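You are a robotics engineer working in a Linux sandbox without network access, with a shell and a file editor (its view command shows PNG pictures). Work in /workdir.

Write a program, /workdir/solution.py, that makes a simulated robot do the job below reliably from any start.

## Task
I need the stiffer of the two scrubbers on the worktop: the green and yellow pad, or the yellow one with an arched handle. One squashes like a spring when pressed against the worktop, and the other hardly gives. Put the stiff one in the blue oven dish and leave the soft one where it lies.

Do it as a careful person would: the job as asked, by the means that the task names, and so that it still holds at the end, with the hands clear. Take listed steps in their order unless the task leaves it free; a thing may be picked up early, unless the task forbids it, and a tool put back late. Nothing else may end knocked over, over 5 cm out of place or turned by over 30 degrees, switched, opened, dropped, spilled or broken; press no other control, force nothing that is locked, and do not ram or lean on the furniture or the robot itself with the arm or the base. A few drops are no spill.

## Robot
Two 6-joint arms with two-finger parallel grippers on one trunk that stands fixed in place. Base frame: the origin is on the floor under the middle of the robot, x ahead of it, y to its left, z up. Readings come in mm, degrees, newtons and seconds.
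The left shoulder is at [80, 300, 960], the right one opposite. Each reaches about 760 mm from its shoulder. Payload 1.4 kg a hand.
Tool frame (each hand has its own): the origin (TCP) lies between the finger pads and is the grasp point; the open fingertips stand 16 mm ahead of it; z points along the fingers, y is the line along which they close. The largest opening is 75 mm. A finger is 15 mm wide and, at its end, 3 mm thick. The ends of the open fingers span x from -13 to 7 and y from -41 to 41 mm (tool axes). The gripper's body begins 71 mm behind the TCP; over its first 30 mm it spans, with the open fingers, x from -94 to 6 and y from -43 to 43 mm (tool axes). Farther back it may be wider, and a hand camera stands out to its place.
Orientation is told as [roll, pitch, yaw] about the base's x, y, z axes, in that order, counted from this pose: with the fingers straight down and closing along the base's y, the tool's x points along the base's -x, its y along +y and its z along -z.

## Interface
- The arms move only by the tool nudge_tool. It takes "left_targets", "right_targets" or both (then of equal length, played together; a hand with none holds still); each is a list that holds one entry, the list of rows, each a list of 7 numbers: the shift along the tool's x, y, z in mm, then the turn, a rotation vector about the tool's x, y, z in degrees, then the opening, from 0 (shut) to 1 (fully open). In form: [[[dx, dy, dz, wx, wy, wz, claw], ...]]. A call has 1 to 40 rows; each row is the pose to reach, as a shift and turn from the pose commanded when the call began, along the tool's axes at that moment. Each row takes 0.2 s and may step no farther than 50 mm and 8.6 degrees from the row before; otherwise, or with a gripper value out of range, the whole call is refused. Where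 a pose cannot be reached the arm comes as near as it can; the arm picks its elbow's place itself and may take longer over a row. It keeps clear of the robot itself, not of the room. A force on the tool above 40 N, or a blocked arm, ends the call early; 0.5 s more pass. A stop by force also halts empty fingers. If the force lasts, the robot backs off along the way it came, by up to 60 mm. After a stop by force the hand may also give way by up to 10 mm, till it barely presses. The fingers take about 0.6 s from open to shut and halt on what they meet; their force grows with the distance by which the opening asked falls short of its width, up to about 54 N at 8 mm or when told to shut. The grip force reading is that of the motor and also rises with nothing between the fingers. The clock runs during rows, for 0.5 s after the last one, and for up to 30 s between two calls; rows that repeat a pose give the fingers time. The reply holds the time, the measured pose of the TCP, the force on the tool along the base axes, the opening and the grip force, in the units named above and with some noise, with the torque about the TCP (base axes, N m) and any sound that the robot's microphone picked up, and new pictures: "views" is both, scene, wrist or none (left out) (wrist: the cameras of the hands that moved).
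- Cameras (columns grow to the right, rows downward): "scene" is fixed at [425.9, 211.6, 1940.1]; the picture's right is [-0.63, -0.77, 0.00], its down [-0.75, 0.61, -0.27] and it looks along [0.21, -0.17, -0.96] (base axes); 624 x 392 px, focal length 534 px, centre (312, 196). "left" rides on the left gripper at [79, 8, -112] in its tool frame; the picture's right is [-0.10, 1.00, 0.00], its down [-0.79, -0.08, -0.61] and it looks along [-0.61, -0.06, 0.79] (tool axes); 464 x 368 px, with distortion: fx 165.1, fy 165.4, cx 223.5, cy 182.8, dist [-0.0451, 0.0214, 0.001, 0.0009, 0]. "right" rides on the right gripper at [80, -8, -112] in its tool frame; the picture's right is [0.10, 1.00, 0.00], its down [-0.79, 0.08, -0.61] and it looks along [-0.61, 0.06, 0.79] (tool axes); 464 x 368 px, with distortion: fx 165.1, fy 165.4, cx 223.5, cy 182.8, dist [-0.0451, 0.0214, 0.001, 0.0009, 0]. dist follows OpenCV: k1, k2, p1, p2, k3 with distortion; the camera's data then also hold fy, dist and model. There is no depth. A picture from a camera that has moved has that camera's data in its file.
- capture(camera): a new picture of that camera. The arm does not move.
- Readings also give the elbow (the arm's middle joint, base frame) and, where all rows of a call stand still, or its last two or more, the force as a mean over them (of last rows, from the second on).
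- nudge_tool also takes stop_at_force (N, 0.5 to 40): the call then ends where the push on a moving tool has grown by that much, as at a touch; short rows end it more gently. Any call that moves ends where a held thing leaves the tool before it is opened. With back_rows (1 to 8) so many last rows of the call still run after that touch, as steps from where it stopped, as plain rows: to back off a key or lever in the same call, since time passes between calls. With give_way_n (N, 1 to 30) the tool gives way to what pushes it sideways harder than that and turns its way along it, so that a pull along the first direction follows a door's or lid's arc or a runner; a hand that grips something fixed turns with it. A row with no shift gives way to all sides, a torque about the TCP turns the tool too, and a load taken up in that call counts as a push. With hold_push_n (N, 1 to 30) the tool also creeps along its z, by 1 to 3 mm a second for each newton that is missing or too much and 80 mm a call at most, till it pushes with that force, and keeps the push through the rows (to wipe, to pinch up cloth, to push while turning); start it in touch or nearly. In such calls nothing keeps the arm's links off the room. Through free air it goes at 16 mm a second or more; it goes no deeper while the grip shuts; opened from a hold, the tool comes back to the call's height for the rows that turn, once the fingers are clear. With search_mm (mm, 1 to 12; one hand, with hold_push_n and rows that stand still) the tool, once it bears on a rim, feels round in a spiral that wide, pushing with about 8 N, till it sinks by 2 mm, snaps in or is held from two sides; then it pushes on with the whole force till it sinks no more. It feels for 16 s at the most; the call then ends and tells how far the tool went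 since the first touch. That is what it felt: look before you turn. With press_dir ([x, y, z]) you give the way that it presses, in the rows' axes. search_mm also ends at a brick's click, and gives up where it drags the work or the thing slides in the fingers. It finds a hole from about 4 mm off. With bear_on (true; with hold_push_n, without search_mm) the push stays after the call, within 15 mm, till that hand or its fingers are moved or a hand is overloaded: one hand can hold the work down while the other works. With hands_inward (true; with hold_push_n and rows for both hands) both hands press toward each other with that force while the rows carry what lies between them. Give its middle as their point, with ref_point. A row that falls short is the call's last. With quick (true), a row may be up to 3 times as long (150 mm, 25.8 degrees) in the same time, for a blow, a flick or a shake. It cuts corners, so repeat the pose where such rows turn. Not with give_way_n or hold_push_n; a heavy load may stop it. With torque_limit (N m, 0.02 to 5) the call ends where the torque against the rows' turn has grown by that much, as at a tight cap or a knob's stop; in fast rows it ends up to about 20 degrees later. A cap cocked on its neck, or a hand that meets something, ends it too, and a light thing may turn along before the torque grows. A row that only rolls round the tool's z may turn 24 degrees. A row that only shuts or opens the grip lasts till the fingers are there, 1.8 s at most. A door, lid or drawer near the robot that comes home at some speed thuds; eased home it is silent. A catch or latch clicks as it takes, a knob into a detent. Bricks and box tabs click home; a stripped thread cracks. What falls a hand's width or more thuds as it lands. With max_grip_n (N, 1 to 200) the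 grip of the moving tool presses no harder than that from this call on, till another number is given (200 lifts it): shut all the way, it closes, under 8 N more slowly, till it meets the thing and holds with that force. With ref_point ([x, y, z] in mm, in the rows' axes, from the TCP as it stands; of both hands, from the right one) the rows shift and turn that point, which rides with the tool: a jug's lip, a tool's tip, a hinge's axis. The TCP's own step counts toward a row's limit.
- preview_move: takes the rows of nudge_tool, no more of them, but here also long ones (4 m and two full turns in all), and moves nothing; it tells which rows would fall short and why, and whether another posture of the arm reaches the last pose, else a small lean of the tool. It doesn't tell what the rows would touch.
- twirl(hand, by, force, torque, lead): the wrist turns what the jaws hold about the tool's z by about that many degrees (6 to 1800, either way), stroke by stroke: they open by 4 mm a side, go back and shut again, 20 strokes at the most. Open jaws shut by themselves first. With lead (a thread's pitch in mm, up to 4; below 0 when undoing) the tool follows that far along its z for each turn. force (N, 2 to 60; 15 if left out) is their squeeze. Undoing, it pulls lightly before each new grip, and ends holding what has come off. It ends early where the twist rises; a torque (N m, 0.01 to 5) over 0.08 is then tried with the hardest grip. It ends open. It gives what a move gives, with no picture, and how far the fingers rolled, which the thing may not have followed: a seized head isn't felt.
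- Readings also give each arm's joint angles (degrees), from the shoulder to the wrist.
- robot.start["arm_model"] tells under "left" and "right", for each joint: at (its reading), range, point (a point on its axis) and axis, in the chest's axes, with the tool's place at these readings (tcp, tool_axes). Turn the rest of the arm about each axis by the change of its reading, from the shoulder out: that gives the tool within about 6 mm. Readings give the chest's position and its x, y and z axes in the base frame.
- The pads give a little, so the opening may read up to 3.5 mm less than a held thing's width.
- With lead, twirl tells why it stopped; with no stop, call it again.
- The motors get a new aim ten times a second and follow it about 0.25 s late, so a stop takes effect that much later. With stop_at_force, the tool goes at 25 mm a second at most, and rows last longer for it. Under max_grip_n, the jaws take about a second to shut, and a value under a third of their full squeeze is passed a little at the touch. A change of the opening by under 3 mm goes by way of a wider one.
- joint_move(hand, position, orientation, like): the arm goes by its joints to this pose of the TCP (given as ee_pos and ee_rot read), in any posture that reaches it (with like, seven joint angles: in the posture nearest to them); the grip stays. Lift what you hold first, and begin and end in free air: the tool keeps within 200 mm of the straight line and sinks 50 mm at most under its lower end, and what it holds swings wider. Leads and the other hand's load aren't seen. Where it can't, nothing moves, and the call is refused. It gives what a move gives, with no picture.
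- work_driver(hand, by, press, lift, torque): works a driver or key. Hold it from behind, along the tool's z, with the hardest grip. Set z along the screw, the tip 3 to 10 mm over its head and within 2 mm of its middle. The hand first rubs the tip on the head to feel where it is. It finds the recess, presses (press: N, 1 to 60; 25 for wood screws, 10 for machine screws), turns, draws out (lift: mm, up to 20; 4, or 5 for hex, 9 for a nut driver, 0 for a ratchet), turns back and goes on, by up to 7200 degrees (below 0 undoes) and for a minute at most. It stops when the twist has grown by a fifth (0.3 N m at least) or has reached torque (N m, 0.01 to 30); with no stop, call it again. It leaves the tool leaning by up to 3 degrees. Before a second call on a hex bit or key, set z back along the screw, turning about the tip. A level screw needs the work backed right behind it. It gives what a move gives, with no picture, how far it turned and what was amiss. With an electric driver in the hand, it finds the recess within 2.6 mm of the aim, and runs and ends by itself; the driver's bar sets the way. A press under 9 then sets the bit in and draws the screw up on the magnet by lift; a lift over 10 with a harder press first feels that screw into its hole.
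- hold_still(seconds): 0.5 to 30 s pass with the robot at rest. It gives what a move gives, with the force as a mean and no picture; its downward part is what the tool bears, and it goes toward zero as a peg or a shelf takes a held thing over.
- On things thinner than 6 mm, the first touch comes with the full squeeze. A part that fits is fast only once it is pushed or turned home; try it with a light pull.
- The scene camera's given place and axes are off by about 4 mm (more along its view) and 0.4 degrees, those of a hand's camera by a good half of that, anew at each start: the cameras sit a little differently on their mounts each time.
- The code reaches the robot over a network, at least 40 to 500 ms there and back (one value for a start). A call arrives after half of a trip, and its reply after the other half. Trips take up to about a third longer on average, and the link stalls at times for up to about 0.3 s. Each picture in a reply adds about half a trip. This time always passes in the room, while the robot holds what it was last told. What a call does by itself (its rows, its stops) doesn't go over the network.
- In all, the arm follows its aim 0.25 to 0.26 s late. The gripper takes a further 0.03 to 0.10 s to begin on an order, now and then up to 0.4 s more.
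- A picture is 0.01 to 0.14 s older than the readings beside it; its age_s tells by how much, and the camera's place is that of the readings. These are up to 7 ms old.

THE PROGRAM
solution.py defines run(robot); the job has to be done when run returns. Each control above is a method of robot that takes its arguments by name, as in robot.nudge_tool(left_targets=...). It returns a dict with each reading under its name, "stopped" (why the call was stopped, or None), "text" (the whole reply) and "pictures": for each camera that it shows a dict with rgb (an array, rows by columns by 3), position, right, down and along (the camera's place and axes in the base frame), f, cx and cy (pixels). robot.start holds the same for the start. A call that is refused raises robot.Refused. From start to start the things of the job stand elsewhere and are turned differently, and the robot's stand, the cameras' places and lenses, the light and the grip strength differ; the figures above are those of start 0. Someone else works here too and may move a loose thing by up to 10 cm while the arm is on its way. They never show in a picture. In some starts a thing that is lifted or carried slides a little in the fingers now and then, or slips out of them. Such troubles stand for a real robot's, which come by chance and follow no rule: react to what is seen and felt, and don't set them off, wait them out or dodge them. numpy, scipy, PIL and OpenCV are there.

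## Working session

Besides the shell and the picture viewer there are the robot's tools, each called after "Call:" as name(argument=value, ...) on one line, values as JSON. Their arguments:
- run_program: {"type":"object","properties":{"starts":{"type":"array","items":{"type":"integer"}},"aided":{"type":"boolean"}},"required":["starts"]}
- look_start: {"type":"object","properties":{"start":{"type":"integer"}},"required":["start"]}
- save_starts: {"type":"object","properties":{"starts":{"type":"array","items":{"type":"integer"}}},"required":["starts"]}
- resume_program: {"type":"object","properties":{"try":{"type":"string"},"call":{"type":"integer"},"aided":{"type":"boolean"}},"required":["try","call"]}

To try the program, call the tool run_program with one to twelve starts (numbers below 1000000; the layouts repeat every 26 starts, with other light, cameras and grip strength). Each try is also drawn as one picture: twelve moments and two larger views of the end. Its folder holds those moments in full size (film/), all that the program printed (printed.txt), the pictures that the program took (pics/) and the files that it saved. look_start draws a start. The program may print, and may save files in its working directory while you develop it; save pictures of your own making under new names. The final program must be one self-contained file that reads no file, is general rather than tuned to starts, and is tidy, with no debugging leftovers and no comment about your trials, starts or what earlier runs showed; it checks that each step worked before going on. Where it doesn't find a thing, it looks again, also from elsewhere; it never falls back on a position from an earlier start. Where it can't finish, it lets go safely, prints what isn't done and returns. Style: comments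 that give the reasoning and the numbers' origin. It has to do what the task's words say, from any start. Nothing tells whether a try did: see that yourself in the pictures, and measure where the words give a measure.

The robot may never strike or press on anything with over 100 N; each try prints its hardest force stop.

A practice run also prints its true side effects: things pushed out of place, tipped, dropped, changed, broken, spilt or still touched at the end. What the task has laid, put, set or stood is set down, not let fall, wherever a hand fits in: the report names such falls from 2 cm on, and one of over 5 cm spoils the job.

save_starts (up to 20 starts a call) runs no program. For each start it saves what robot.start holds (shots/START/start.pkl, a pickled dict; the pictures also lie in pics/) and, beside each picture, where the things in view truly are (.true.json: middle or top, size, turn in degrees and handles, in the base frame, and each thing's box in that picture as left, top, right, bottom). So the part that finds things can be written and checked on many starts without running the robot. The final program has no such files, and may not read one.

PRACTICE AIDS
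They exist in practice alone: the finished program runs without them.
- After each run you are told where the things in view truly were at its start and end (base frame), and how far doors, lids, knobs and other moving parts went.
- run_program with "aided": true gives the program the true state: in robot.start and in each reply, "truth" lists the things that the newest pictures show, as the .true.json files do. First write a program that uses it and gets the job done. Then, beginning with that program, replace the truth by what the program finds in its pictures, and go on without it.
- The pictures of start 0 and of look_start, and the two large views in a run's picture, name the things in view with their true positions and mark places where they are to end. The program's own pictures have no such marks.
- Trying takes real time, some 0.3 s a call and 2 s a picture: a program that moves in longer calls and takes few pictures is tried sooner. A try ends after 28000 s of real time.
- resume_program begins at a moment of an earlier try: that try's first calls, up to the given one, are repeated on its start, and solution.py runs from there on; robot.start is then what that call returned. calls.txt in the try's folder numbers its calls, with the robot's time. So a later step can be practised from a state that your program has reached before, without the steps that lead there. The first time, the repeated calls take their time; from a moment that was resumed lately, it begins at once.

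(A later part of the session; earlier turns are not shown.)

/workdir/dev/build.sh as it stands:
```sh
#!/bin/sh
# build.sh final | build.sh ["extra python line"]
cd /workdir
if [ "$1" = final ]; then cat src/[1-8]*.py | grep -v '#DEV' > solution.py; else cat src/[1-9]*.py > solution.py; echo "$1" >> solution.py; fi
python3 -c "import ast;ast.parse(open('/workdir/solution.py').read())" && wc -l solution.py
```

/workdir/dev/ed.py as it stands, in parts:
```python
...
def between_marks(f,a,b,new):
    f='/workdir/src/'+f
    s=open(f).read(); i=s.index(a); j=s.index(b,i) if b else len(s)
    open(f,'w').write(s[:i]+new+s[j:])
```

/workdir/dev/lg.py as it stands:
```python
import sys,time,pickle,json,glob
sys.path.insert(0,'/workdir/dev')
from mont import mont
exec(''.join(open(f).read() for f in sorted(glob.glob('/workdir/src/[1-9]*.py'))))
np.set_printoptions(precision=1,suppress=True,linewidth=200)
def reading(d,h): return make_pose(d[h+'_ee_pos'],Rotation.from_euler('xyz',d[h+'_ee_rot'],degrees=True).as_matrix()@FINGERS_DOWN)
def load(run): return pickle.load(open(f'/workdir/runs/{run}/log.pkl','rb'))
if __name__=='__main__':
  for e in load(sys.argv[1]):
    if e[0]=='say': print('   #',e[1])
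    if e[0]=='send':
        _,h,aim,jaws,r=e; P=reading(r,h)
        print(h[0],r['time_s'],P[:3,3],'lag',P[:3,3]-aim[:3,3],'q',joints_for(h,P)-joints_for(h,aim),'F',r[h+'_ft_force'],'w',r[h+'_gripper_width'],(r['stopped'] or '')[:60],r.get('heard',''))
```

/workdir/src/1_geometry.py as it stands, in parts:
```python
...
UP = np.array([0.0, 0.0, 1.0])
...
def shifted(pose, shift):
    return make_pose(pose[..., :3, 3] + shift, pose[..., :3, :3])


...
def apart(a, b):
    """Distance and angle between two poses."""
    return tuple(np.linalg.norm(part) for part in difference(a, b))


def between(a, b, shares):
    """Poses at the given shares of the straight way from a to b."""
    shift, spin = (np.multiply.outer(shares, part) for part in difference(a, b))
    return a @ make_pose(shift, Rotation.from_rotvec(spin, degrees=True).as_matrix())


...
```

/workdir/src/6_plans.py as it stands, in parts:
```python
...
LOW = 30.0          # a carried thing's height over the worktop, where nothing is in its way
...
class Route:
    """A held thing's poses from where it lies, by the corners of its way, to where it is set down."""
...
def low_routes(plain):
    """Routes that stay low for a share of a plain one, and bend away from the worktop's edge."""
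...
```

```bash
cd /workdir && cat src/8_job.py; cat dev/res.sh dev/ed.py dev/tp.py
```

```text
# ---------------------------------------------------------------- holding

MOST_ROLL = 9.0  # a thing that the jaws have tipped farther is let stand again


class Grasp:
    """One hand's dealings with one thing, from closing in to letting go."""

    def __init__(self, arm, thing, pick):
        self.arm, self.thing, self.pick = arm, thing, pick
        self.hold = pick.hold  # the tool in the thing's frame, as last seen

    def thing_pose(self):
        return self.arm.true_pose() @ np.linalg.inv(self.hold)

    def reading_for(self, pose):
        """The tool's reading at which the held thing has this pose."""
        return self.arm.reading_for(pose @ self.hold)

    def holding(self):
        least, most = self.pick.kind.widths
        return self.arm.jaws == 0 and least <= self.arm.width <= most

    def check(self):
        """Make sure that the thing is in the jaws, and see how it sits there, as it may slide."""
        if not self.holding():
            raise Setback(f"the {self.thing.name} is not in the jaws")
        seen = self.arm.sight(self.thing, self.arm.pose @ np.linalg.inv(self.hold))
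        self.hold = np.linalg.inv(seen) @ self.arm.pose
        return seen

    def close(self, mapped):
        """Close in on the thing under the hand's camera, and shut the jaws."""
        arm, thing, pick, pose = self.arm, self.thing, self.pick, mapped
        grip, stand_off = np.linalg.inv(mapped) @ [pick.grip, pick.stand_off]
        for share, tolerance in ((0.4, 6), (1, 3)):
            pose = arm.sight(thing, pose)
            arm.calibrate(pose, mapped)
            goal = within_reach(arm.hand, pose @ between(stand_off, grip, share))
            arm.follow([goal])
            arm.settle(goal, tolerance)
        for _ in range(3):
            # Off the middle, one finger would meet the thing first and push it over.
            pose = arm.sight(thing, pose)
            arm.settle(within_reach(arm.hand, pose @ grip), 3)
            say('before shut', *difference(pose @ grip, arm.pose)) #DEV
            arm.set_jaws(0)
            tipped = tilt_between(self.check(), pose)
            say('shut', arm.width, tipped) #DEV
            if tipped < MOST_ROLL or thing.posture(mapped)[2, 2] < 0.5:
                return
            arm.set_jaws(pick.kind.opening)
            self.hold = grip = pick.hold
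            pose = arm.pose @ np.linalg.inv(grip)
        raise Setback(f"the {thing.name} rolls in the jaws")

    def carry(self, route):
        """Take the thing over the route's end, making sure of its height and hold at each corner."""
        arm = self.arm
        for corner in route.corners:
            goal = self.reading_for(corner)
            arm.follow([pose_for(arm.hand, arm.leading(goal))], CARRY_STEP)
            arm.settle(goal, 7, load=20)
            self.check()
            forced_drop(self, route, corner) #DEV

    def set_down(self, rest):
        """Lower the thing onto its place; if something higher bears it, rise again and say no."""
        over = self.arm.aim
        if self.arm.lower(self.reading_for(rest)) < 20:  # the dish's rim would be 54 mm higher
            return True
        self.arm.follow([over])
        self.check()
        return False

    def let_go(self, room):
        """Open the jaws and draw back in their plane."""
        arm = self.arm
        with contextlib.suppress(Setback):
            arm.bend_to(arm.joints)  # wound-up joints would make the hand jump as it lets go
        room.poses[self.thing] = self.thing.put_down(self.thing_pose())
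        arm.set_jaws(max(arm.jaws, self.pick.kind.release))
        back = approach(room.without(self.thing), arm.hand, arm.pose, arm.jaws, None)
        arm.follow([stand_offs(arm.hand, arm.pose)[0] if back is None else back])


# ---------------------------------------------------------------- the job

# Over the floor in front of the worktop, where the arms hide nothing from the scene camera;
# and higher, turned inward, for a look from elsewhere.
PARKED = {hand: make_pose([300, 340 * side, 1060], leaning(0, 25))
          for hand, side in zip(HANDS, (1, -1))}
LOOKOUT = {hand: make_pose([360, 220 * side, 1150], leaning(-15 * side, 5))
           for hand, side in zip(HANDS, (1, -1))}
SOFT_GIVE = 1.0   # mm a newton; arm and grip alone give up to 0.7, a sponge 1.5 or more
MOST_ROUNDS = 14  # each begins with a fresh look; four are needed where the arms relay


class Job:
    def __init__(self, robot):
        self.robot = robot
        self.arms = {hand: Arm(robot, hand) for hand in HANDS}
        self.room = None
        self.gives = {}     # how far each scrubber sank when pressed
        self.stiff = None   # which of them is the stiffer, once that is known
        self.pad_tries = 0
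        self.former = []    # poses from which the stiff one has been taken
        self.failed = []    # tool poses of the grips that came to nothing

    # ---- empty hands

    def travel(self, arm, goal, opening):
        arm.set_jaws(opening)
        way, free = free_way(self.room, arm.hand, arm.pose, goal, opening)
        if not free:
            raise Setback(f"the {arm.hand} arm finds no free way")
        arm.follow(way, FREE_STEP)

    def park(self):
        for hand, arm in self.arms.items():
            if self.room is None:  # the hands start in front of the worktop: back and up is free
                arm.follow([PARKED[hand]], FREE_STEP)
            elif apart(arm.pose, PARKED[hand])[0] > 25:
                arm.follow(free_way(self.room, hand, arm.pose, PARKED[hand], arm.jaws)[0], FREE_STEP)

    # ---- looking

    def scene(self):
        picture = self.robot.capture(camera="scene")["pictures"]["scene"]
        LOG.append(('scene', {h: (a.pose, a.width) for h, a in self.arms.items()}, picture)) #DEV
        return View(picture, np.vstack([arm_balls(hand, arm.pose, arm.width)
                                        for hand, arm in self.arms.items()]))

    def survey(self):
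        """Map the worktop with both arms out of the way; the hands look at what is in doubt."""
        self.park()
        view = self.scene()
        poses, doubts = {}, {}
        for thing in (DISH, PAD, BRUSH):
            pose, match = view.search(thing)
            pose, match = forced_miss(self, thing, pose, match) #DEV
            say('survey', thing.name, match, pose) #DEV
            guesses = [pose] if match > GOOD_MATCH else []
            if thing is BRUSH and pose is not None and (match < FULL_MATCH or on_wall(poses[DISH], pose)):
                guesses = doubts[thing] = view.search_fallen(thing, pose)
            if not guesses:
                guesses = doubts[thing] = self.look_around(thing)
            if guesses:
                poses[thing] = guesses[0]
            elif thing in (DISH, self.stiff or BRUSH):
                raise Setback(f"the {thing.name} is not to be seen")
        self.room = Room(view, poses)
        for thing in doubts.keys() & poses.keys():
            self.look_closely(thing, doubts[thing], view)

    def look_around(self, thing):
        """Seek a thing that the scene camera misses with each hand's camera, from high up."""
        for hand, arm in self.arms.items():
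            arm.follow([LOOKOUT[hand]], FREE_STEP)
            view = arm.view()
            arm.follow([PARKED[hand]], FREE_STEP)
            pose, match = view.search(thing, FALLEN)
            say('around', thing.name, match, pose, pose is not None and view.worth(thing, pose, match)) #DEV
            if match > GOOD_MATCH:
                return [thing.put_down(pose)]
        return []

    def look_closely(self, thing, guesses, scene):
        """Settle which of several poses a thing has with a hand's camera, from well above."""
        found = viewpoint(self.room, place(guesses[0], thing.hull).mean(0))
        if found is not None:
            arm = self.arms[found[0]]
            self.travel(arm, found[1], FULL_OPENING)
            error = arm.true_pose() @ np.linalg.inv(arm.pose)
            self.room.poses[thing] = agreed_pose(thing, guesses, scene, arm.view(), error)
            LOG.append(('fit', thing.name, guesses, np.linalg.inv(error) @ self.room.poses[thing], 1.0, error)) #DEV
            self.park()

    def others_moved(self, thing):
        """Look whether the dish or the other scrubber has been moved, and map it anew if so."""
        view, moved = self.scene(), False
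        for other, pose in self.room.without(thing).poses.items():
            found, match = view.fit(other, pose, ON_WORKTOP, pose[:3, 3], 70)
            say('others', other.name, match, *apart(pose, found)) #DEV
            if match > GOOD_MATCH and np.abs(place(found - pose, other.hull)).max() > 10:
                self.room.poses[other], moved = found, True
        return moved

    # ---- pressing

    def press_pad(self, hand, touch):
        """Press the pad with shut fingertips, which leaves it where it lies."""
        arm, mapped = self.arms[hand], self.room.poses[PAD]
        back = 45 * (UP - 0.3 * outward(hand, touch))
        self.travel(arm, shifted(touch, back), 0)
        touch = within_reach(hand, arm.sight(PAD, mapped) @ np.linalg.inv(mapped) @ touch)
        try:
            arm.follow([shifted(touch, 0.2 * back), touch])
            self.gives[PAD] = arm.press(joints_for(hand, touch))
            if self.gives[PAD] < SOFT_GIVE:  # sticking joints can hide a give: make sure
                self.gives[PAD] = max(self.gives[PAD], arm.press(arm.joints))
            print(f"The pad gives {self.gives[PAD]:.2f} mm a newton.")
        finally:
            arm.follow([shifted(touch, back)])

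    def press_brush(self, arm):
        """Press the brush by its handle, and decide which scrubber is the stiffer."""
        gives = []
        while len(gives) < 3 and min(gives, default=np.inf) > SOFT_GIVE / 2:
            gives.append(arm.press(arm.joints))  # the first press also beds the grip in
        self.gives[BRUSH] = min(gives)
        self.stiff = BRUSH if min(gives) < self.gives.get(PAD, SOFT_GIVE) else PAD
        self.stiff = forced_stiff(self.stiff) #DEV
        print(f"The brush gives {min(gives):.2f} mm a newton: the {self.stiff.name} is the stiffer.")

    # ---- carrying

    def deliver(self, grasp, rests):
        """Take a held thing to the best place for it, and set it down there."""
        thing, moved = grasp.thing, self.others_moved(grasp.thing)
        for _ in range(4):
            if moved:
                rests = Rests(self.room, thing, self.former)
            route = rests.best_route(grasp.arm.hand, grasp.hold, grasp.thing_pose())
            if route is None:
                break
            say('route', *route.corners, route.rest) #DEV
            grasp.carry(route)
            moved = self.others_moved(thing)
            if not moved and grasp.set_down(route.rest):
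                return
        raise Setback(f"there is no way to set the {thing.name} down")

    def fetch(self, thing):
        """Grip a scrubber and, if it is the stiff one, bring it toward the dish."""
        mapped = self.room.poses[thing]
        rests = Rests(self.room, thing, self.former)
        pick = best_pick(rests, self.failed)
        if pick is None:
            raise Unfinished(f"no hand can get a grip on the {thing.name}")
        say('pick', describe(self.room, thing, pick)) #DEV
        arm = self.arms[pick.hand]
        self.travel(arm, pick.stand_off, pick.kind.opening)
        grasp = Grasp(arm, thing, pick)
        try:
            grasp.close(mapped)
            if self.stiff is None:
                self.press_brush(arm)
                grasp.check()
            if self.stiff is thing:
                self.deliver(grasp, rests)
                self.former.append(mapped)
        except Setback:
            self.failed.append(pick.grip)
            if grasp.holding():  # never let it fall
                arm.lower(grasp.reading_for(thing.put_down(grasp.thing_pose())))
            raise
        finally:
            grasp.let_go(self.room)

    # ---- the whole

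    def in_dish(self, thing):
        """Whether a thing is within the dish's wall and down on its floor."""
        pose = self.room.poses[thing]
        return (inside_dish(self.room.poses[DISH], place(pose, thing.hull)).min() > -WALL_DOUBT
                and thing.lowest(pose) < WORKTOP_Z + DISH_HEIGHT / 2)

    def step(self):
        """Take the next step that a fresh look calls for; tells whether the job is done."""
        self.survey()
        if self.stiff is not None and self.in_dish(self.stiff):
            return True
        if not self.gives and self.pad_tries < 2 and (touch := pad_touch(self.room)):
            self.pad_tries += 1
            self.press_pad(*touch)
        else:
            self.fetch(self.stiff or BRUSH)
        return False

    def do(self):
        for _ in range(MOST_ROUNDS):
            try:
                if self.step():
                    return
            except Setback as setback:
                print(f"Looking again: {setback}.")
                say('SETBACK', setback) #DEV
        raise Unfinished("too many steps failed")


def run(robot):
    job = Job(robot)
    try:
        job.do()
        print(f"Done: the {job.stiff.name} is in the dish.")
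    except Unfinished as trouble:
        with contextlib.suppress(Setback):
            job.park()
        print(f"Not done: the stiffer scrubber is not in the dish, as {trouble}.")
    finally: #DEV
        dump() #DEV
#!/bin/sh
# short log of runs: res.sh 013 5 7
n=$1; shift
for s in "$@"; do echo "== $s"; grep -v "survey pad\|survey dish\|others\|cheapest\|^press\|^before" /workdir/runs/${n}_start$s/say.txt | sed -n "${FROM:-1},\$p" | cut -c1-125 | head -${N:-40}; done
def sub(f,a,b,n=1):
    f='/workdir/src/'+f
    s=open(f).read(); assert s.count(a)==n,(f,a,s.count(a))
    open(f,'w').write(s.replace(a,b))
def between_marks(f,a,b,new):
    f='/workdir/src/'+f
    s=open(f).read(); i=s.index(a); j=s.index(b,i) if b else len(s)
    open(f,'w').write(s[:i]+new+s[j:])
import sys,time,pickle,json,glob
exec(''.join(open(f).read() for f in sorted(glob.glob('/workdir/src/[1-9]*.py'))))
np.set_printoptions(precision=0,suppress=True,linewidth=200)
rooms=pickle.load(open('/workdir/dev/rooms.pkl','rb'))
def load(s):
    r=Room.__new__(Room); r.__dict__.update(rooms[s]); r.poses={t:rooms[s]['poses'][t.name] for t in(BRUSH,PAD,DISH)}; return r
def chainplan(r):
    out=[]; dead=[]
    for k in range(4):
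        rs=Rests(r,BRUSH,dead); p=best_pick(rs,[]); dead.append(r.poses[BRUSH])
        if p is None: out.append('NONE'); break
        q=rs.best_route(p.hand,p.hold,p.start); d=np.linalg.inv(r.poses[DISH])@q.rest; q.final=q.rest[2,3]-BRUSH.put_down(q.rest)[2,3]>3
        out.append(describe(r,BRUSH,p)+(f">dish{np.r_[d[:2,3],yaw_of(d)]}" if q.final else f">{np.r_[q.rest[:2,3],yaw_of(q.rest)]}")+' '+','.join(f'{r.from_edge(c[:3,3]):.0f}/{c[2,3]-910:.0f}' for c in q.corners))
        if q.final: break
        r.poses[BRUSH]=q.rest
    return out
if __name__=='__main__':
  for s in map(int,sys.argv[1:]):
    r=load(s); t0=time.time()
    pt=pad_touch(r)
    print(s,'pad',(pt[0][0],round(np.degrees(np.arccos(-pt[1][2,2]))),LOG[-1][1][9:]) if pt else '-',*chainplan(r),f'{time.time()-t0:.0f}s',sep=' | ')
```

```bash
cd /workdir && dev/build.sh && tail -3 solution.py && ls runs | tail -5
```

```text
1530 solution.py
def _new(self, robot): _init(self, robot); FORCE['job'] = self #DEV
Job.__init__ = _new #DEV

013_start10
013_start19
013_start21
013_start22
013_start5
```

Call:
run_program(starts=[15,17,20,23,24,37,47,36,28,29,40,51])

```text
start 15: the simulator could not run this start; take another

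start 17: the simulator could not run this start; take another

start 20: the simulator could not run this start; take another

start 23: the simulator could not run this start; take another

start 24: the simulator could not run this start; take another

start 37: the simulator could not run this start; take another

start 47: the simulator could not run this start; take another

start 36: the simulator could not run this start; take another

start 28: the simulator could not run this start; take another

start 29: the simulator could not run this start; take another

start 40: the simulator could not run this start; take another

start 51: the simulator could not run this start; take another
```

```bash
cd /workdir && ls -lt runs | head -5; df -h /workdir /tmp | cat; free -g; nproc; python3 -c "
import importlib.util,time
t=time.time()
s=importlib.util.spec_from_file_location('s','solution.py');m=importlib.util.module_from_spec(s)
import sys; sys.modules['s']=m
s.loader.exec_module(m);print('import ok',time.time()-t)"
```

```text
total 160
drwxr-xr-x 2 agent agent 4096 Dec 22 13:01 013_start19
drwxr-xr-x 2 agent agent 4096 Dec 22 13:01 013_start10
drwxr-xr-x 2 agent agent 4096 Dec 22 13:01 013_start22
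drwxr-xr-x 2 agent agent 4096 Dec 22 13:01 013_start5
Filesystem      Size  Used Avail Use% Mounted on
/dev/vda        252G  2.0G   80G   3% /
/dev/vda        252G  2.0G   80G   3% /
               total        used        free      shared  buff/cache   available
Mem:               3           0           3           0           0           3
Swap:              0           0           0
2
import ok 0.45595812797546387
```

Call:
run_program(starts=[15])

```text
start 15: the program ran to its end; ended at 150 s after 75 calls; force stops 0; side effects: none; picture: runs/015_start15/film.png
truly, at the start (base frame, mm): scrubbing brush middle [633.0, -233.0, 952.0], turned -12.0 degrees; baking dish top [652.0, 268.0, 916.0], turned 84.0 degrees; oven dish middle [652.0, 268.0, 940.0], turned 84.0 degrees; pantry cupboard left door middle [544.0, -239.0, 483.0], turned to 0.0 degrees (shut 0.0, open 100.0)
truly, at the end (base frame, mm): scrubbing brush middle [655.0, 242.0, 958.0], turned 48.0 degrees; baking dish top [652.0, 268.0, 916.0], turned 84.0 degrees; oven dish middle [652.0, 268.0, 940.0], turned 84.0 degrees
truly, parts that move: pantry cupboard left door turns from 0 (shut) to 100 (open) degrees: 0 at the start, 0 to 0 on the way, 0 at the end; blender rotor turns from 0 (shut) to 360 (open) degrees: 0 at the start, 0 to 0 on the way, 0 at the end; front right burner knob turns from 0 (shut) to 245 (open) degrees: 230 at the start, 230 to 230 on the way, 230 at the end
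The pad gives 1.82 mm a newton.
The brush gives 0.42 mm a newton: the brush is the stiffer.
Done: the brush is in the dish.
```

Call:
run_program(starts=[17,20,23,24,37,47,36,28,29,40,51])

```text
start 17: the program ran to its end; ended at 126 s after 65 calls; force stops 0; side effects: none; picture: runs/016_start17/film.png
truly, at the start (base frame, mm): scrubbing brush middle [640.0, -170.0, 952.0], turned 77.0 degrees; baking dish top [707.0, 262.0, 916.0], turned -84.0 degrees; oven dish middle [707.0, 262.0, 940.0], turned -84.0 degrees; pantry cupboard left door middle [594.0, -289.0, 483.0], turned to 0.0 degrees (shut 0.0, open 100.0)
truly, at the end (base frame, mm): scrubbing brush middle [702.0, 303.0, 958.0], turned -37.0 degrees; baking dish top [707.0, 262.0, 916.0], turned -84.0 degrees; oven dish middle [707.0, 262.0, 940.0], turned -84.0 degrees
truly, parts that move: pantry cupboard left door turns from 0 (shut) to 100 (open) degrees: 0 at the start, 0 to 0 on the way, 0 at the end; blender rotor turns from 0 (shut) to 360 (open) degrees: 0 at the start, 0 to 0 on the way, 0 at the end; dial turns from 0 (shut) to 355 (open) degrees: 0 at the start, 0 to 0 on the way, 0 at the end
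The brush gives 0.31 mm a newton: the brush is the stiffer.
Done: the brush is in the dish.

start 20: the program ran to its end; ended at 230 s after 109 calls; force stops 0; side effects: none; picture: runs/016_start20/film.png
truly, at the start (base frame, mm): scrubbing brush middle [681.0, -319.0, 952.0], turned 39.0 degrees; baking dish top [683.0, 207.0, 916.0], turned 71.0 degrees; oven dish middle [683.0, 207.0, 940.0], turned 71.0 degrees; sponge middle [770.0, -108.0, 926.0]; pantry cupboard left door middle [544.0, -189.0, 483.0], turned to 0.0 degrees (shut 0.0, open 100.0)
truly, at the end (base frame, mm): scrubbing brush middle [673.0, 183.0, 958.0], turned 35.0 degrees; baking dish top [683.0, 207.0, 916.0], turned 71.0 degrees; oven dish middle [683.0, 207.0, 940.0], turned 71.0 degrees
truly, parts that move: pantry cupboard left door turns from 0 (shut) to 100 (open) degrees: 0 at the start, 0 to 0 on the way, 0 at the end; blender rotor turns from 0 (shut) to 360 (open) degrees: 0 at the start, 0 to 0 on the way, 0 at the end; front right burner knob turns from 0 (shut) to 245 (open) degrees: 230 at the start, 230 to 230 on the way, 230 at the end; back right burner knob turns from 0 (shut) to 245 (open) degrees: 0 at the start, 0 to 0 on the way, 0 at the end
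The pad gives 2.32 mm a newton.
The brush gives 0.44 mm a newton: the brush is the stiffer.
Looking again: the right arm stopped in row 13 (right hand): the held thing left the tool; the commanded pose is now the measured one.
Looking again: the left arm stopped in row 8 (left hand): the held thing left the tool; the commanded pose is now the measured one.
Done: the brush is in the dish.

start 23: the program ran to its end; ended at 120 s after 51 calls; force stops 0; side effects: none; picture: runs/016_start23/film.png
truly, at the start (base frame, mm): scrubbing brush middle [606.0, -228.0, 952.0], turned 116.0 degrees; baking dish top [663.0, 159.0, 916.0], turned 68.0 degrees; oven dish middle [663.0, 159.0, 940.0], turned 68.0 degrees; sponge middle [770.0, -136.0, 926.0]; pantry cupboard left door middle [544.0, -239.0, 483.0], turned to 0.0 degrees (shut 0.0, open 100.0)
truly, at the end (base frame, mm): scrubbing brush middle [627.0, 128.0, 958.0], turned -146.0 degrees; oven dish middle [663.0, 159.0, 940.0], turned 68.0 degrees
truly, parts that move: pantry cupboard left door turns from 0 (shut) to 100 (open) degrees: 0 at the start, 0 to 0 on the way, 0 at the end; blender rotor turns from 0 (shut) to 360 (open) degrees: 0 at the start, 0 to 0 on the way, 0 at the end; front right burner knob turns from 0 (shut) to 245 (open) degrees: 230 at the start, 230 to 230 on the way, 230 at the end
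The pad gives 2.32 mm a newton.
The brush gives 0.46 mm a newton: the brush is the stiffer.
Done: the brush is in the dish.

start 24: the program ran to its end; ended at 135 s after 64 calls; force stops 0; side effects: none; picture: runs/016_start24/film.png
truly, at the start (base frame, mm): scrubbing brush middle [602.0, -246.0, 952.0], turned 98.0 degrees; baking dish top [647.0, 288.0, 916.0], turned 98.0 degrees; oven dish middle [647.0, 288.0, 940.0], turned 98.0 degrees; pantry cupboard left door middle [544.0, -289.0, 483.0], turned to 0.0 degrees (shut 0.0, open 100.0)
truly, at the end (base frame, mm): scrubbing brush middle [622.0, 324.0, 958.0], turned 134.0 degrees; baking dish top [647.0, 288.0, 916.0], turned 98.0 degrees; oven dish middle [647.0, 288.0, 940.0], turned 98.0 degrees
truly, parts that move: pantry cupboard left door turns from 0 (shut) to 100 (open) degrees: 0 at the start, 0 to 0 on the way, 0 at the end; blender rotor turns from 0 (shut) to 360 (open) degrees: 0 at the start, 0 to 0 on the way, 0 at the end; front right burner knob turns from 0 (shut) to 245 (open) degrees: 230 at the start, 230 to 230 on the way, 230 at the end; dial turns from 0 (shut) to 355 (open) degrees: 0 at the start, 0 to 0 on the way, 0 at the end
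The brush gives 0.33 mm a newton: the brush is the stiffer.
Done: the brush is in the dish.

start 37: the program ran to its end; ended at 111 s after 53 calls; force stops 0; side effects: none; picture: runs/016_start37/film.png
truly, at the start (base frame, mm): scrubbing brush middle [602.0, -241.0, 952.0], turned -174.0 degrees; baking dish top [655.0, 163.0, 916.0], turned -80.0 degrees; oven dish middle [655.0, 163.0, 940.0], turned -80.0 degrees; sponge middle [770.0, -154.0, 926.0]; pantry cupboard left door middle [544.0, -289.0, 483.0], turned to 0.0 degrees (shut 0.0, open 100.0)
truly, at the end (base frame, mm): scrubbing brush middle [671.0, 97.0, 958.0], turned -144.0 degrees; baking dish top [655.0, 163.0, 916.0], turned -80.0 degrees; oven dish middle [655.0, 163.0, 940.0], turned -80.0 degrees
truly, parts that move: pantry cupboard left door turns from 0 (shut) to 100 (open) degrees: 0 at the start, 0 to 0 on the way, 0 at the end; blender rotor turns from 0 (shut) to 360 (open) degrees: 0 at the start, 0 to 0 on the way, 0 at the end; front right burner knob turns from 0 (shut) to 245 (open) degrees: 230 at the start, 230 to 230 on the way, 230 at the end
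The pad gives 3.46 mm a newton.
The brush gives 0.41 mm a newton: the brush is the stiffer.
Done: the brush is in the dish.

start 47: the program ran to its end; ended at 149 s after 60 calls; force stops 0; side effects: none; picture: runs/016_start47/film.png
truly, at the start (base frame, mm): scrubbing brush middle [613.0, -299.0, 952.0], turned 180.0 degrees; baking dish top [487.0, 168.0, 916.0], turned 7.0 degrees; oven dish middle [487.0, 168.0, 940.0], turned 7.0 degrees; blender plug middle [680.0, 347.0, 978.0], turned 0.0 degrees; front right burner knob middle [667.0, -415.0, 926.0], turned to 230.0 degrees (shut 0.0, open 245.0); lid middle [650.0, 580.0, 1002.0], turned 90.0 degrees
truly, at the end (base frame, mm): scrubbing brush middle [453.0, 144.0, 958.0], turned -139.0 degrees; baking dish top [487.0, 168.0, 916.0], turned 7.0 degrees; oven dish middle [487.0, 168.0, 940.0], turned 7.0 degrees; sponge middle [568.0, -124.0, 926.0]; blender plug middle [680.0, 347.0, 978.0], turned 0.0 degrees; front right burner knob middle [667.0, -415.0, 926.0], turned to 230.0 degrees (shut 0.0, open 245.0); lid middle [665.0, -180.0, 1004.0], turned 110.0 degrees; spice jar middle [665.0, -180.0, 960.0], turned 110.0 degrees; back right burner knob middle [667.0, -515.0, 926.0], turned to 0.0 degrees (shut 0.0, open 245.0); lid middle [650.0, 580.0, 1002.0], turned 90.0 degrees; honey jar middle [650.0, 580.0, 958.0], turned 90.0 degrees
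truly, parts that move: front right burner knob turns from 0 (shut) to 245 (open) degrees: 230 at the start, 230 to 230 on the way, 230 at the end; blender rotor turns from 0 (shut) to 360 (open) degrees: 0 at the start, 0 to 0 on the way, 0 at the end; back right burner knob turns from 0 (shut) to 245 (open) degrees: 0 at the start, 0 to 0 on the way, 0 at the end
The pad gives 2.56 mm a newton.
The brush gives 0.33 mm a newton: the brush is the stiffer.
Looking again: the right arm stopped in row 9 (right hand): the held thing left the tool; the commanded pose is now the measured one.
Done: the brush is in the dish.

start 36: the program ran to its end; ended at 120 s after 49 calls; force stops 0; side effects: none; picture: runs/016_start36/film.png
truly, at the start (base frame, mm): scrubbing brush middle [591.0, -39.0, 952.0], turned 10.0 degrees; baking dish top [660.0, 391.0, 916.0], turned 90.0 degrees; oven dish middle [660.0, 391.0, 940.0], turned 90.0 degrees; sponge middle [770.0, 131.0, 926.0]; pantry cupboard left door middle [544.0, -189.0, 483.0], turned to 0.0 degrees (shut 0.0, open 100.0)
truly, at the end (base frame, mm): scrubbing brush middle [653.0, 362.0, 958.0], turned 52.0 degrees; baking dish top [660.0, 391.0, 916.0], turned 90.0 degrees; oven dish middle [660.0, 391.0, 940.0], turned 90.0 degrees
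truly, parts that move: pantry cupboard left door turns from 0 (shut) to 100 (open) degrees: 0 at the start, 0 to 0 on the way, 0 at the end; blender rotor turns from 0 (shut) to 360 (open) degrees: 0 at the start, 0 to 0 on the way, 0 at the end; dial turns from 0 (shut) to 355 (open) degrees: 0 at the start, 0 to 0 on the way, 0 at the end
The pad gives 4.07 mm a newton.
The brush gives 0.48 mm a newton: the brush is the stiffer.
Done: the brush is in the dish.

start 28: the program ran to its end; ended at 67 s after 32 calls; force stops 0; side effects: none; picture: runs/016_start28/film.png
truly, at the start (base frame, mm): scrubbing brush middle [617.0, -31.0, 952.0], turned 141.0 degrees; baking dish top [635.0, 285.0, 916.0], turned -77.0 degrees; oven dish middle [635.0, 285.0, 940.0], turned -77.0 degrees; pantry cupboard left door middle [544.0, -239.0, 483.0], turned to 0.0 degrees (shut 0.0, open 100.0)
truly, at the end (base frame, mm): scrubbing brush middle [615.0, 322.0, 958.0], turned 140.0 degrees; baking dish top [635.0, 285.0, 916.0], turned -77.0 degrees; oven dish middle [635.0, 285.0, 940.0], turned -77.0 degrees
truly, parts that move: pantry cupboard left door turns from 0 (shut) to 100 (open) degrees: 0 at the start, 0 to 0 on the way, 0 at the end; blender rotor turns from 0 (shut) to 360 (open) degrees: 0 at the start, 0 to 0 on the way, 0 at the end
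The brush gives 0.41 mm a newton: the brush is the stiffer.
Done: the brush is in the dish.

start 29: the program ran to its end; ended at 280 s after 114 calls; force stops 0; side effects: none; picture: runs/016_start29/film.png
truly, at the start (base frame, mm): scrubbing brush middle [684.0, -153.0, 952.0], turned 81.0 degrees; baking dish top [641.0, 349.0, 916.0], turned 80.0 degrees; oven dish middle [641.0, 349.0, 940.0], turned 80.0 degrees; pantry cupboard left door middle [544.0, -189.0, 483.0], turned to 0.0 degrees (shut 0.0, open 100.0)
truly, at the end (base frame, mm): scrubbing brush middle [624.0, 321.0, 958.0], turned -137.0 degrees; baking dish top [641.0, 349.0, 916.0], turned 80.0 degrees; oven dish middle [641.0, 349.0, 940.0], turned 80.0 degrees
truly, parts that move: pantry cupboard left door turns from 0 (shut) to 100 (open) degrees: 0 at the start, 0 to 0 on the way, 0 at the end; blender rotor turns from 0 (shut) to 360 (open) degrees: 0 at the start, 0 to 0 on the way, 0 at the end; front right burner knob turns from 0 (shut) to 245 (open) degrees: 230 at the start, 230 to 230 on the way, 230 at the end; back right burner knob turns from 0 (shut) to 245 (open) degrees: 0 at the start, 0 to 0 on the way, 0 at the end
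The pad gives 3.63 mm a newton.
Looking again: the brush is not where it was.
The brush gives 0.65 mm a newton: the brush is the stiffer.
Looking again: the left arm stopped in row 1 (left hand): the held thing left the tool; the commanded pose is now the measured one.
Done: the brush is in the dish.

start 40: the program ran to its end; ended at 169 s after 77 calls; force stops 0; side effects: none; picture: runs/016_start40/film.png
truly, at the start (base frame, mm): scrubbing brush middle [576.0, -280.0, 952.0], turned 89.0 degrees; baking dish top [642.0, 267.0, 916.0], turned -92.0 degrees; oven dish middle [642.0, 267.0, 940.0], turned -92.0 degrees; sponge middle [724.0, -70.0, 926.0]; pantry cupboard left door middle [544.0, -239.0, 483.0], turned to 0.0 degrees (shut 0.0, open 100.0)
truly, at the end (base frame, mm): scrubbing brush middle [643.0, 239.0, 958.0], turned 50.0 degrees; baking dish top [642.0, 267.0, 916.0], turned -92.0 degrees; oven dish middle [642.0, 267.0, 940.0], turned -92.0 degrees
truly, parts that move: pantry cupboard left door turns from 0 (shut) to 100 (open) degrees: 0 at the start, 0 to 0 on the way, 0 at the end; blender rotor turns from 0 (shut) to 360 (open) degrees: 0 at the start, 0 to 0 on the way, 0 at the end; front right burner knob turns from 0 (shut) to 245 (open) degrees: 230 at the start, 230 to 230 on the way, 230 at the end; back right burner knob turns from 0 (shut) to 245 (open) degrees: 0 at the start, 0 to 0 on the way, 0 at the end
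The pad gives 2.33 mm a newton.
The brush gives 0.45 mm a newton: the brush is the stiffer.
Done: the brush is in the dish.

start 51: the program ran to its end; ended at 174 s after 73 calls; force stops 0; side effects: none; picture: runs/016_start51/film.png
truly, at the start (base frame, mm): scrubbing brush middle [716.0, -283.0, 952.0], turned 106.0 degrees; baking dish top [625.0, 155.0, 916.0], turned -74.0 degrees; oven dish middle [625.0, 155.0, 940.0], turned -74.0 degrees; sponge middle [720.0, -107.0, 926.0]; pantry cupboard left door middle [494.0, -239.0, 483.0], turned to 0.0 degrees (shut 0.0, open 100.0); spice jar middle [815.0, -280.0, 960.0], turned 110.0 degrees; lid middle [815.0, -280.0, 1004.0], turned 110.0 degrees
truly, at the end (base frame, mm): scrubbing brush middle [591.0, 181.0, 958.0], turned 144.0 degrees; baking dish top [625.0, 155.0, 916.0], turned -74.0 degrees; oven dish middle [625.0, 155.0, 940.0], turned -74.0 degrees
truly, parts that move: pantry cupboard left door turns from 0 (shut) to 100 (open) degrees: 0 at the start, 0 to 0 on the way, 0 at the end; blender rotor turns from 0 (shut) to 360 (open) degrees: 0 at the start, 0 to 0 on the way, 0 at the end; front right burner knob turns from 0 (shut) to 245 (open) degrees: 230 at the start, 230 to 230 on the way, 230 at the end; back right burner knob turns from 0 (shut) to 245 (open) degrees: 0 at the start, 0 to 0 on the way, 0 at the end
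The pad gives 2.47 mm a newton.
The brush gives 0.41 mm a newton: the brush is the stiffer.
Done: the brush is in the dish.
```

View /workdir/runs/016_start20/film.png

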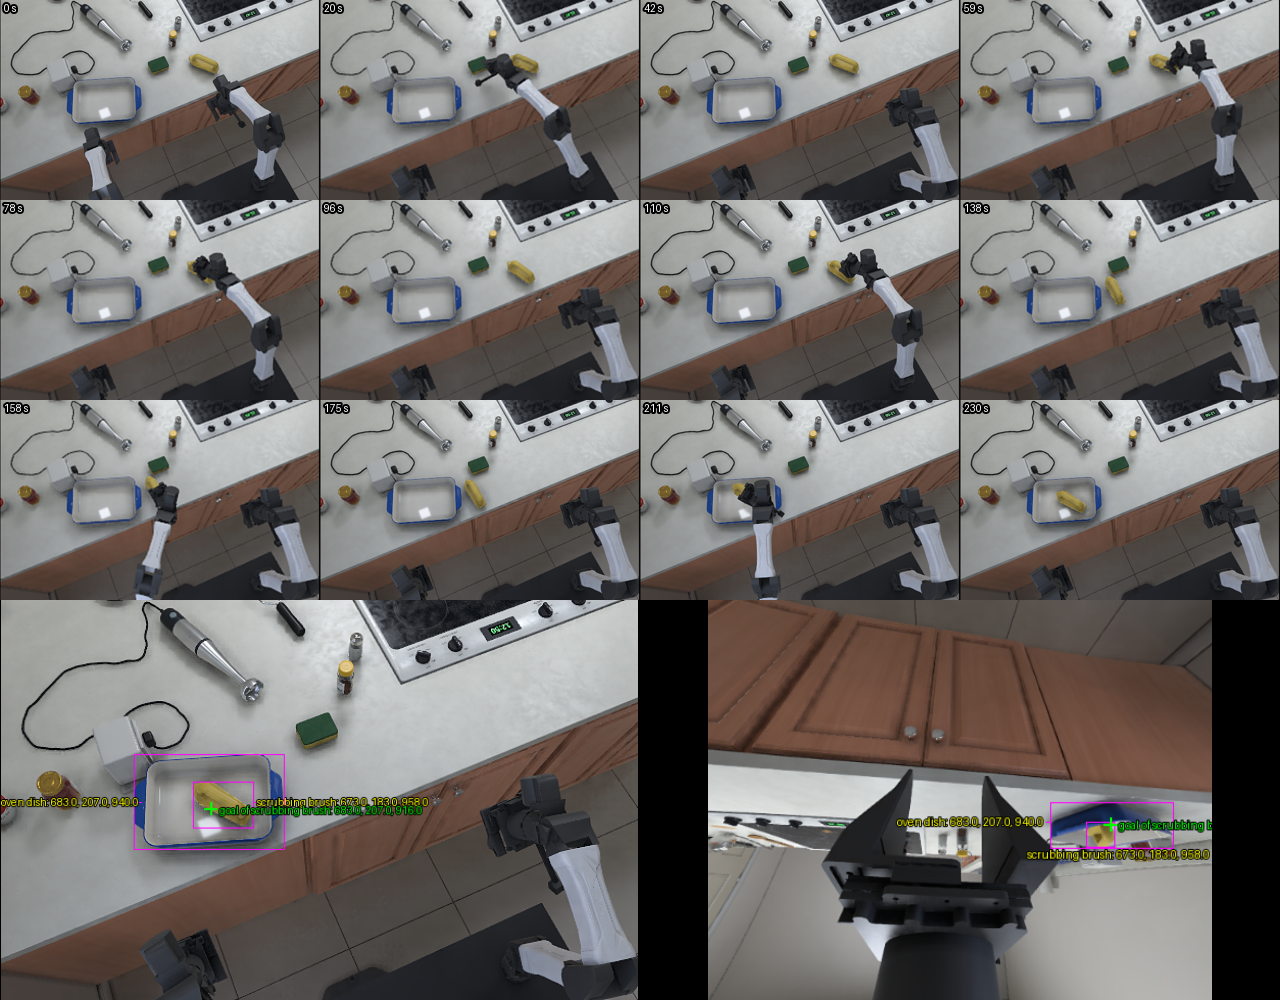

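```bash
cd /workdir; N=60 dev/res.sh 016 20 29 | grep -v "^sight"; for s in 17 24 28; do head -5 runs/016_start$s/say.txt; done
```

```text
== 20
survey brush 0.96 [684.5 -322.8 910.0 38.8]
survey brush 0.96 [684.4 -322.9 910.0 38.9]
pick r c6.1 s-24 t58 b-10 w0
shut 25.90 1.20
route [668.9 -322.1 941.3 37.1] [631.8 -43.7 940.0 0.0] [640.0 -40.0 910.0 0.0]
SETBACK the right arm stopped in row 13 (right hand): the held thing left the tool; the commanded pose is now the measured on
survey brush 0.97 [650.3 -287.9 910.0 25.3]
pick r c5.7 s-8 t58 b0 w0
shut 25.70 2.03
route [650.6 -288.7 939.0 23.8] [640.0 -40.0 940.0 0.0] [640.0 -40.0 910.0 0.0]
lowered [3.6 1.0 2.6] 35.98
survey brush 0.93 [648.6 -39.5 910.0 1.7]
pick l c2.5 s-42 t64 b-10 w0
shut 25.90 3.16
route [629.1 -27.7 995.6 3.1] [656.3 188.0 996.0 35.2] [679.9 183.5 916.0 35.2]
SETBACK the left arm stopped in row 8 (left hand): the held thing left the tool; the commanded pose is now the measured one
survey brush 0.94 [634.0 -32.2 910.0 5.1]
pick l c2.4 s-42 t52 b-20 w0
shut 25.90 1.25
route [611.1 -19.6 995.3 5.6] [679.9 183.5 996.0 35.2] [679.9 183.5 916.0 35.2]
lowered [-0.6 -2.0 -2.6] 27.99
survey brush 0.98 [679.6 177.9 910.0 34.4]
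== 29
survey brush 0.97 [687.4 -147.9 910.0 81.0]
survey brush 0.97 [687.4 -147.9 910.0 81.0]
pick r c7.4 s-8 t64 b-20 w-14
SETBACK the brush is not where it was
survey brush 0.97 [776.9 -166.0 910.0 81.7]
pick r c4.0 s-8 t0 b-80 w0
shut 17.40 1.66
route [775.1 -165.4 940.8 80.2] [632.4 55.3 940.0 150.0] [640.0 60.0 910.0 150.0]
lowered [-0.1 -1.7 -3.2] 29.21
survey brush 0.84 [652.1 59.2 910.0 151.7]
closely brush 0.65 [652.1 59.2 910.0 151.7] [0.0 0.0] 910.00
pick l c1.4 s18 t-52 b0 w0
shut 25.50 0.61
route [654.7 60.2 940.8 152.6] [648.8 113.1 941.8 166.9] [648.8 113.1 996.0 166.9] [601.2 323.6 996.0 -135.9] [625.2 324.7 91
SETBACK the left arm stopped in row 1 (left hand): the held thing left the tool; the commanded pose is now the measured one
survey brush 0.93 [648.4 61.3 910.0 151.0]
pick l c1.6 s18 t-52 b10 w0
shut 25.90 0.90
route [650.2 62.6 940.9 151.8] [645.4 115.0 941.9 165.9] [645.4 115.0 996.0 165.9] [626.4 324.5 996.0 -137.6] [626.4 324.5 91
lowered [0.3 -0.3 0.4] 29.83
survey brush 0.97 [631.2 335.4 910.0 -137.0]
survey dish 0.86 [703.9 264.9 910.0 96.1]
survey pad 0.99 [817.3 -26.6 910.0 90.1]
survey brush 0.99 [637.3 -168.4 910.0 76.6]
cheapest inf
pick r c8.0 s-24 t64 b0 w-14
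survey dish 0.88 [652.0 285.4 910.0 98.8]
survey pad 0.98 [779.2 -3.4 910.0 90.2]
survey brush 0.99 [611.3 -252.4 910.0 98.2]
cheapest inf
pick r c7.0 s-8 t-52 b-20 w14
survey dish 0.93 [638.6 289.2 910.0 103.6]
survey pad 0.82 [774.2 21.4 910.0 90.0]
survey brush 0.98 [619.1 -26.0 910.0 140.5]
cheapest inf
pick l c1.7 s18 t-52 b0 w0
```

```bash
cd /workdir && cp -r src dev/src_v2 && (python3 dev/tp.py $(seq 0 12) > dev/o1.txt 2>&1 & python3 dev/tp.py $(seq 13 25) > dev/o2.txt 2>&1; wait); cat dev/o1.txt dev/o2.txt; cat dev/slides.py
```

```text
0 | pad | - | r c8.8 s-42 t64 b0 w-14>[680.   0.   0.] 124/30,100/30 | l c3.3 s-24 t64 b-10 w0>dish[-20.   0. -60.] 100/30,115/32,115/86,150/86 | 4s
1 | pad | - | r c6.0 s6 t-64 b-10 w0>[640. -20. 165.] 158/30,110/30 | l c1.9 s18 t-58 b0 w0>dish[40. 12. 36.] 110/30,110/31,110/86,111/86 | 7s
2 | pad | - | l c1.7 s18 t-52 b0 w0>dish[40. 12. 36.] 45/85,84/86 | 4s
3 | pad | ('l', 62, '4.82') | r c6.9 s-24 t64 b-20 w-14>[620.  80.  15.] 160/30,100/30 | l c0.8 s-24 t45 b-10 w0>dish[-20.   0. -36.] 76/85,89/86 | 10s
4 | pad | ('r', 62, '9.66') | r c6.5 s6 t-58 b-10 w0>[ 640. -100.  150.] 104/30,110/30 | l c2.6 s28 t-64 b0 w0>dish[40. 12. 36.] 110/30,111/31,111/86,117/86 | 5s
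5 | pad | ('r', 50, '1.56') | r c1.5 s18 t-52 b10 w0>dish[-40.  12. 144.] 87/30,116/33,116/86,65/86 | 4s
6 | pad | - | r c3.2 s28 t-64 b10 w-14>dish[-40.  12. 144.] 170/30,177/32,177/86,74/86 | 5s
7 | pad | ('r', 50, '1.53') | r c3.2 s18 t-58 b20 w-14>dish[-40.  12. 144.] 53/30,141/32,141/86,121/86 | 5s
8 | pad | ('r', 56, '6.81') | r c6.7 s-8 t-52 b-10 w0>[ 620. -120.  150.] 64/30,95/30 | l c3.1 s28 t-64 b10 w0>dish[-40.   0. 132.] 95/30,112/32,112/86,150/86 | 5s
9 | pad | ('r', 50, '1.63') | r c2.6 s28 t-64 b0 w0>dish[-40.  12. 144.] 180/30,219/32,219/86,91/86 | 2s
10 | pad | ('l', 56, '4.55') | l c2.0 s-42 t58 b-10 w0>dish[-20.   0. -36.] 61/30,119/32,119/86,131/86 | 9s
11 | pad | ('r', 56, '4.80') | r c4.9 s42 t-64 b0 w0>dish[-60.   0. 120.] 70/30,96/32,96/86,114/86 | 3s
12 | pad | - | r c6.7 s18 t-58 b0 w0>[640. -80. 165.] 168/30,105/30 | l c3.0 s28 t-64 b0 w0>dish[40.  0. 48.] 105/30,113/31,113/86,143/86 | 5s
13 | pad | ('l', 56, '3.09') | r c4.2 s-8 t52 b0 w0>[600. -80. -15.] 102/30,124/30 | l c1.6 s-42 t52 b-10 w0>dish[-20.   0. -36.] 124/30,126/31,126/86,137/86 | 14s
14 | pad | ('r', 56, '2.35') | r c7.7 s-8 t-58 b-20 w14>[ 640.   20. -165.] 46/30,106/30,106/80,84/80 | l c2.4 s18 t-52 b20 w0>dish[-40.  12. 144.] 82/85,99/86 | 5s
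15 | pad | ('r', 62, '7.46') | r c5.4 s-24 t52 b10 w0>[640. -80. -15.] 104/30,110/30 | l c2.2 s-42 t58 b-10 w0>dish[-20.  -0. -36.] 110/30,113/32,113/86,119/86 | 7s
16 | pad | ('r', 44, '6.27') | r c3.2 s28 t-64 b10 w0>dish[-40.  -0. 132.] 97/30,109/31,109/86,135/86 | 3s
17 | pad | - | r c8.0 s-24 t64 b0 w-14>[680.  20.  15.] 68/30,105/30 | l c3.1 s-42 t64 b0 w-14>dish[  40.   -0. -132.] 83/85,124/86 | 4s
18 | pad | ('l', 62, '3.74') | r c8.4 s28 t-64 b20 w-14>[640.  -0. 180.] 207/30,105/30 | l c2.0 s18 t-58 b10 w0>dish[-40.  12. 144.] 105/30,104/32,104/86,77/86 | 9s
19 | pad | ('r', 56, '2.28') | r c2.2 s28 t-58 b0 w0>dish[-40.  12. 144.] 114/30,91/34,91/86,58/86 | 5s
20 | pad | ('r', 62, '3.35') | r c6.1 s-24 t58 b-10 w0>[640. -40.   0.] 145/30,102/30 | l c2.4 s-42 t52 b-20 w0>dish[-20.  -0. -36.] 88/85,127/86 | 5s
21 | pad | ('r', 32, '0.41') | r c1.9 s42 t-45 b0 w0>dish[ -20.  -12. -156.] 202/135,119/86 | 15s
22 | pad | ('r', 62, '4.54') | r c3.3 s18 t-58 b20 w-14>dish[-40.  12. 144.] 161/85,79/86 | 2s
23 | pad | ('r', 62, '5.45') | r c3.6 s42 t-64 b0 w14>dish[-40.  12. 144.] 84/30,92/32,92/86,84/86 | 3s
24 | pad | - | r c7.0 s-8 t-52 b-20 w14>[640. -80. 165.] 74/30,105/30 | l c2.6 s28 t-64 b0 w0>dish[40. 12. 36.] 105/30,103/32,103/86,99/86 | 7s
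25 | pad | ('r', 56, '2.01') | r c9.0 s-8 t-64 b-20 w27>[ 580. -100.  135.] 231/30,95/30 | l c1.8 s18 t-58 b0 w0>dish[40. 12. 36.] 75/85,124/86 | 6s
import sys,os; sys.path.insert(0,'/workdir/dev')
from lg import *
n=0
for f in sorted(glob.glob('/workdir/runs/*/log.pkl')):
    run=f.split('/')[-2]
    if run<sys.argv[1]: continue
    try: L=load(run)
    except Exception as ex: continue
    pick=None; lifted=False; out=[]; w=None
    for e in L:
        if e[0]=='say' and e[1].startswith('pick'): pick=e[1][5:]; lifted=False
        if e[0]=='say' and e[1].startswith('route'): lifted=True; n+=1; t0=t; z0=P[2,3]
        if e[0]=='say' and e[1].startswith(('lowered','SETBACK','survey')): lifted=False
        if e[0]=='send':
            r=e[4]; h=e[1]; P=reading(r,h); t=r['time_s']; w0=w; w=r[h+'_gripper_width']
            if lifted and w<5 and w0>5: out.append(f'[{pick}] OUT t+{t-t0:.1f} dz{P[2,3]-z0:.0f} F{r[h+"_finger_force"]:.0f} {(r["stopped"] or "")[8:16]}')
        if e[0]=='fit' and lifted and not isinstance(e[2],list):
            g,p=e[2],e[3]; tcp=(np.linalg.inv(g)@P)[:3,3]; d=(np.linalg.inv(p)@P)[:3,3]-tcp; rot=difference(g,p)[1]
            if np.linalg.norm(d)>4 or np.linalg.norm(rot)>5: out.append(f'[{pick}] slide{d} rot{rot} w{w}')
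    if out: print(run,*out,sep='\n     ')
print(n,'lifts')
```

```bash
cd /workdir && cat > dev/e4.py <<'EOF'
import sys; sys.path.insert(0,'/workdir/dev')
from ed import *
between_marks('6_plans.py','def low_routes(plain):','class Rests:','''def low_routes(plain):
    """Routes that stay low for a share of a plain one, then climb, bending away from the worktop's edge."""
    top = max(corner[2, 3] for corner in plain.corners)
    lifted = shifted(plain.start, LOW * UP)
    if top < lifted[2, 3] + 15:
        return
    for share, climb, inward in itertools.product(np.arange(0, 0.7, 0.1), (0, 0.1, 0.2), (0, 30, 60, 90)):
        low, high = shifted(between(plain.start, plain.rest, [share, share + climb]), [inward, 0, 0])
        low, high = shifted(low, LOW * UP), shifted(high, (top - high[2, 3]) * UP)
        first = [lifted, low] if apart(lifted, low)[0] > 20 else [lifted]
        yield Route(plain.start, [*first, high, plain.corners[-1]], plain.rest)


''')
EOF
python3 dev/e4.py && (python3 dev/tp.py 2 3 14 17 5 > dev/o1.txt 2>&1 & python3 dev/tp.py 20 21 22 25 1 > dev/o2.txt 2>&1; wait); cat dev/o1.txt dev/o2.txt
```

```text
2 | pad | - | l c1.7 s18 t-52 b0 w0>dish[40. 12. 36.] 89/30,88/31,88/86,84/86 | 5s
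3 | pad | ('l', 62, '4.82') | r c6.9 s-24 t64 b-20 w-14>[620.  80.  15.] 160/30,100/30 | l c0.8 s-24 t45 b-10 w0>dish[-20.   0. -36.] 76/85,89/86 | 10s
14 | pad | ('r', 56, '2.35') | r c7.7 s-8 t-58 b-20 w14>[ 640.   20. -165.] 46/30,100/30,111/80,84/80 | l c2.4 s18 t-52 b20 w0>dish[-40.  12. 144.] 82/85,99/86 | 5s
17 | pad | - | r c8.0 s-24 t64 b0 w-14>[680.  20.  15.] 68/30,105/30 | l c3.1 s-42 t64 b0 w-14>dish[  40.   -0. -132.] 106/30,108/86,124/86 | 4s
5 | pad | ('r', 50, '1.56') | r c1.5 s18 t-52 b10 w0>dish[-40.  12. 144.] 87/30,116/33,115/86,65/86 | 4s
20 | pad | ('r', 62, '3.35') | r c6.1 s-24 t58 b-10 w0>[640. -40.   0.] 145/30,102/30 | l c2.4 s-42 t52 b-20 w0>dish[-20.  -0. -36.] 88/85,127/86 | 5s
21 | pad | ('r', 32, '0.41') | r c1.9 s42 t-45 b0 w0>dish[ -20.  -12. -156.] 202/135,119/86 | 14s
22 | pad | ('r', 62, '4.54') | r c3.3 s18 t-58 b20 w-14>dish[-40.  12. 144.] 186/30,175/31,154/86,79/86 | 2s
25 | pad | ('r', 56, '2.01') | r c9.0 s-8 t-64 b-20 w27>[ 580. -100.  135.] 231/30,95/30 | l c1.8 s18 t-58 b0 w0>dish[40. 12. 36.] 95/30,98/86,124/86 | 6s
1 | pad | - | r c6.0 s6 t-64 b-10 w0>[640. -20. 165.] 158/30,110/30 | l c1.9 s18 t-58 b0 w0>dish[40. 12. 36.] 110/30,110/31,110/86,111/86 | 7s
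```

```bash
cd /workdir && dev/build.sh "FORCE['miss']=('brush','pad')"
```

```text
1532 solution.py
```

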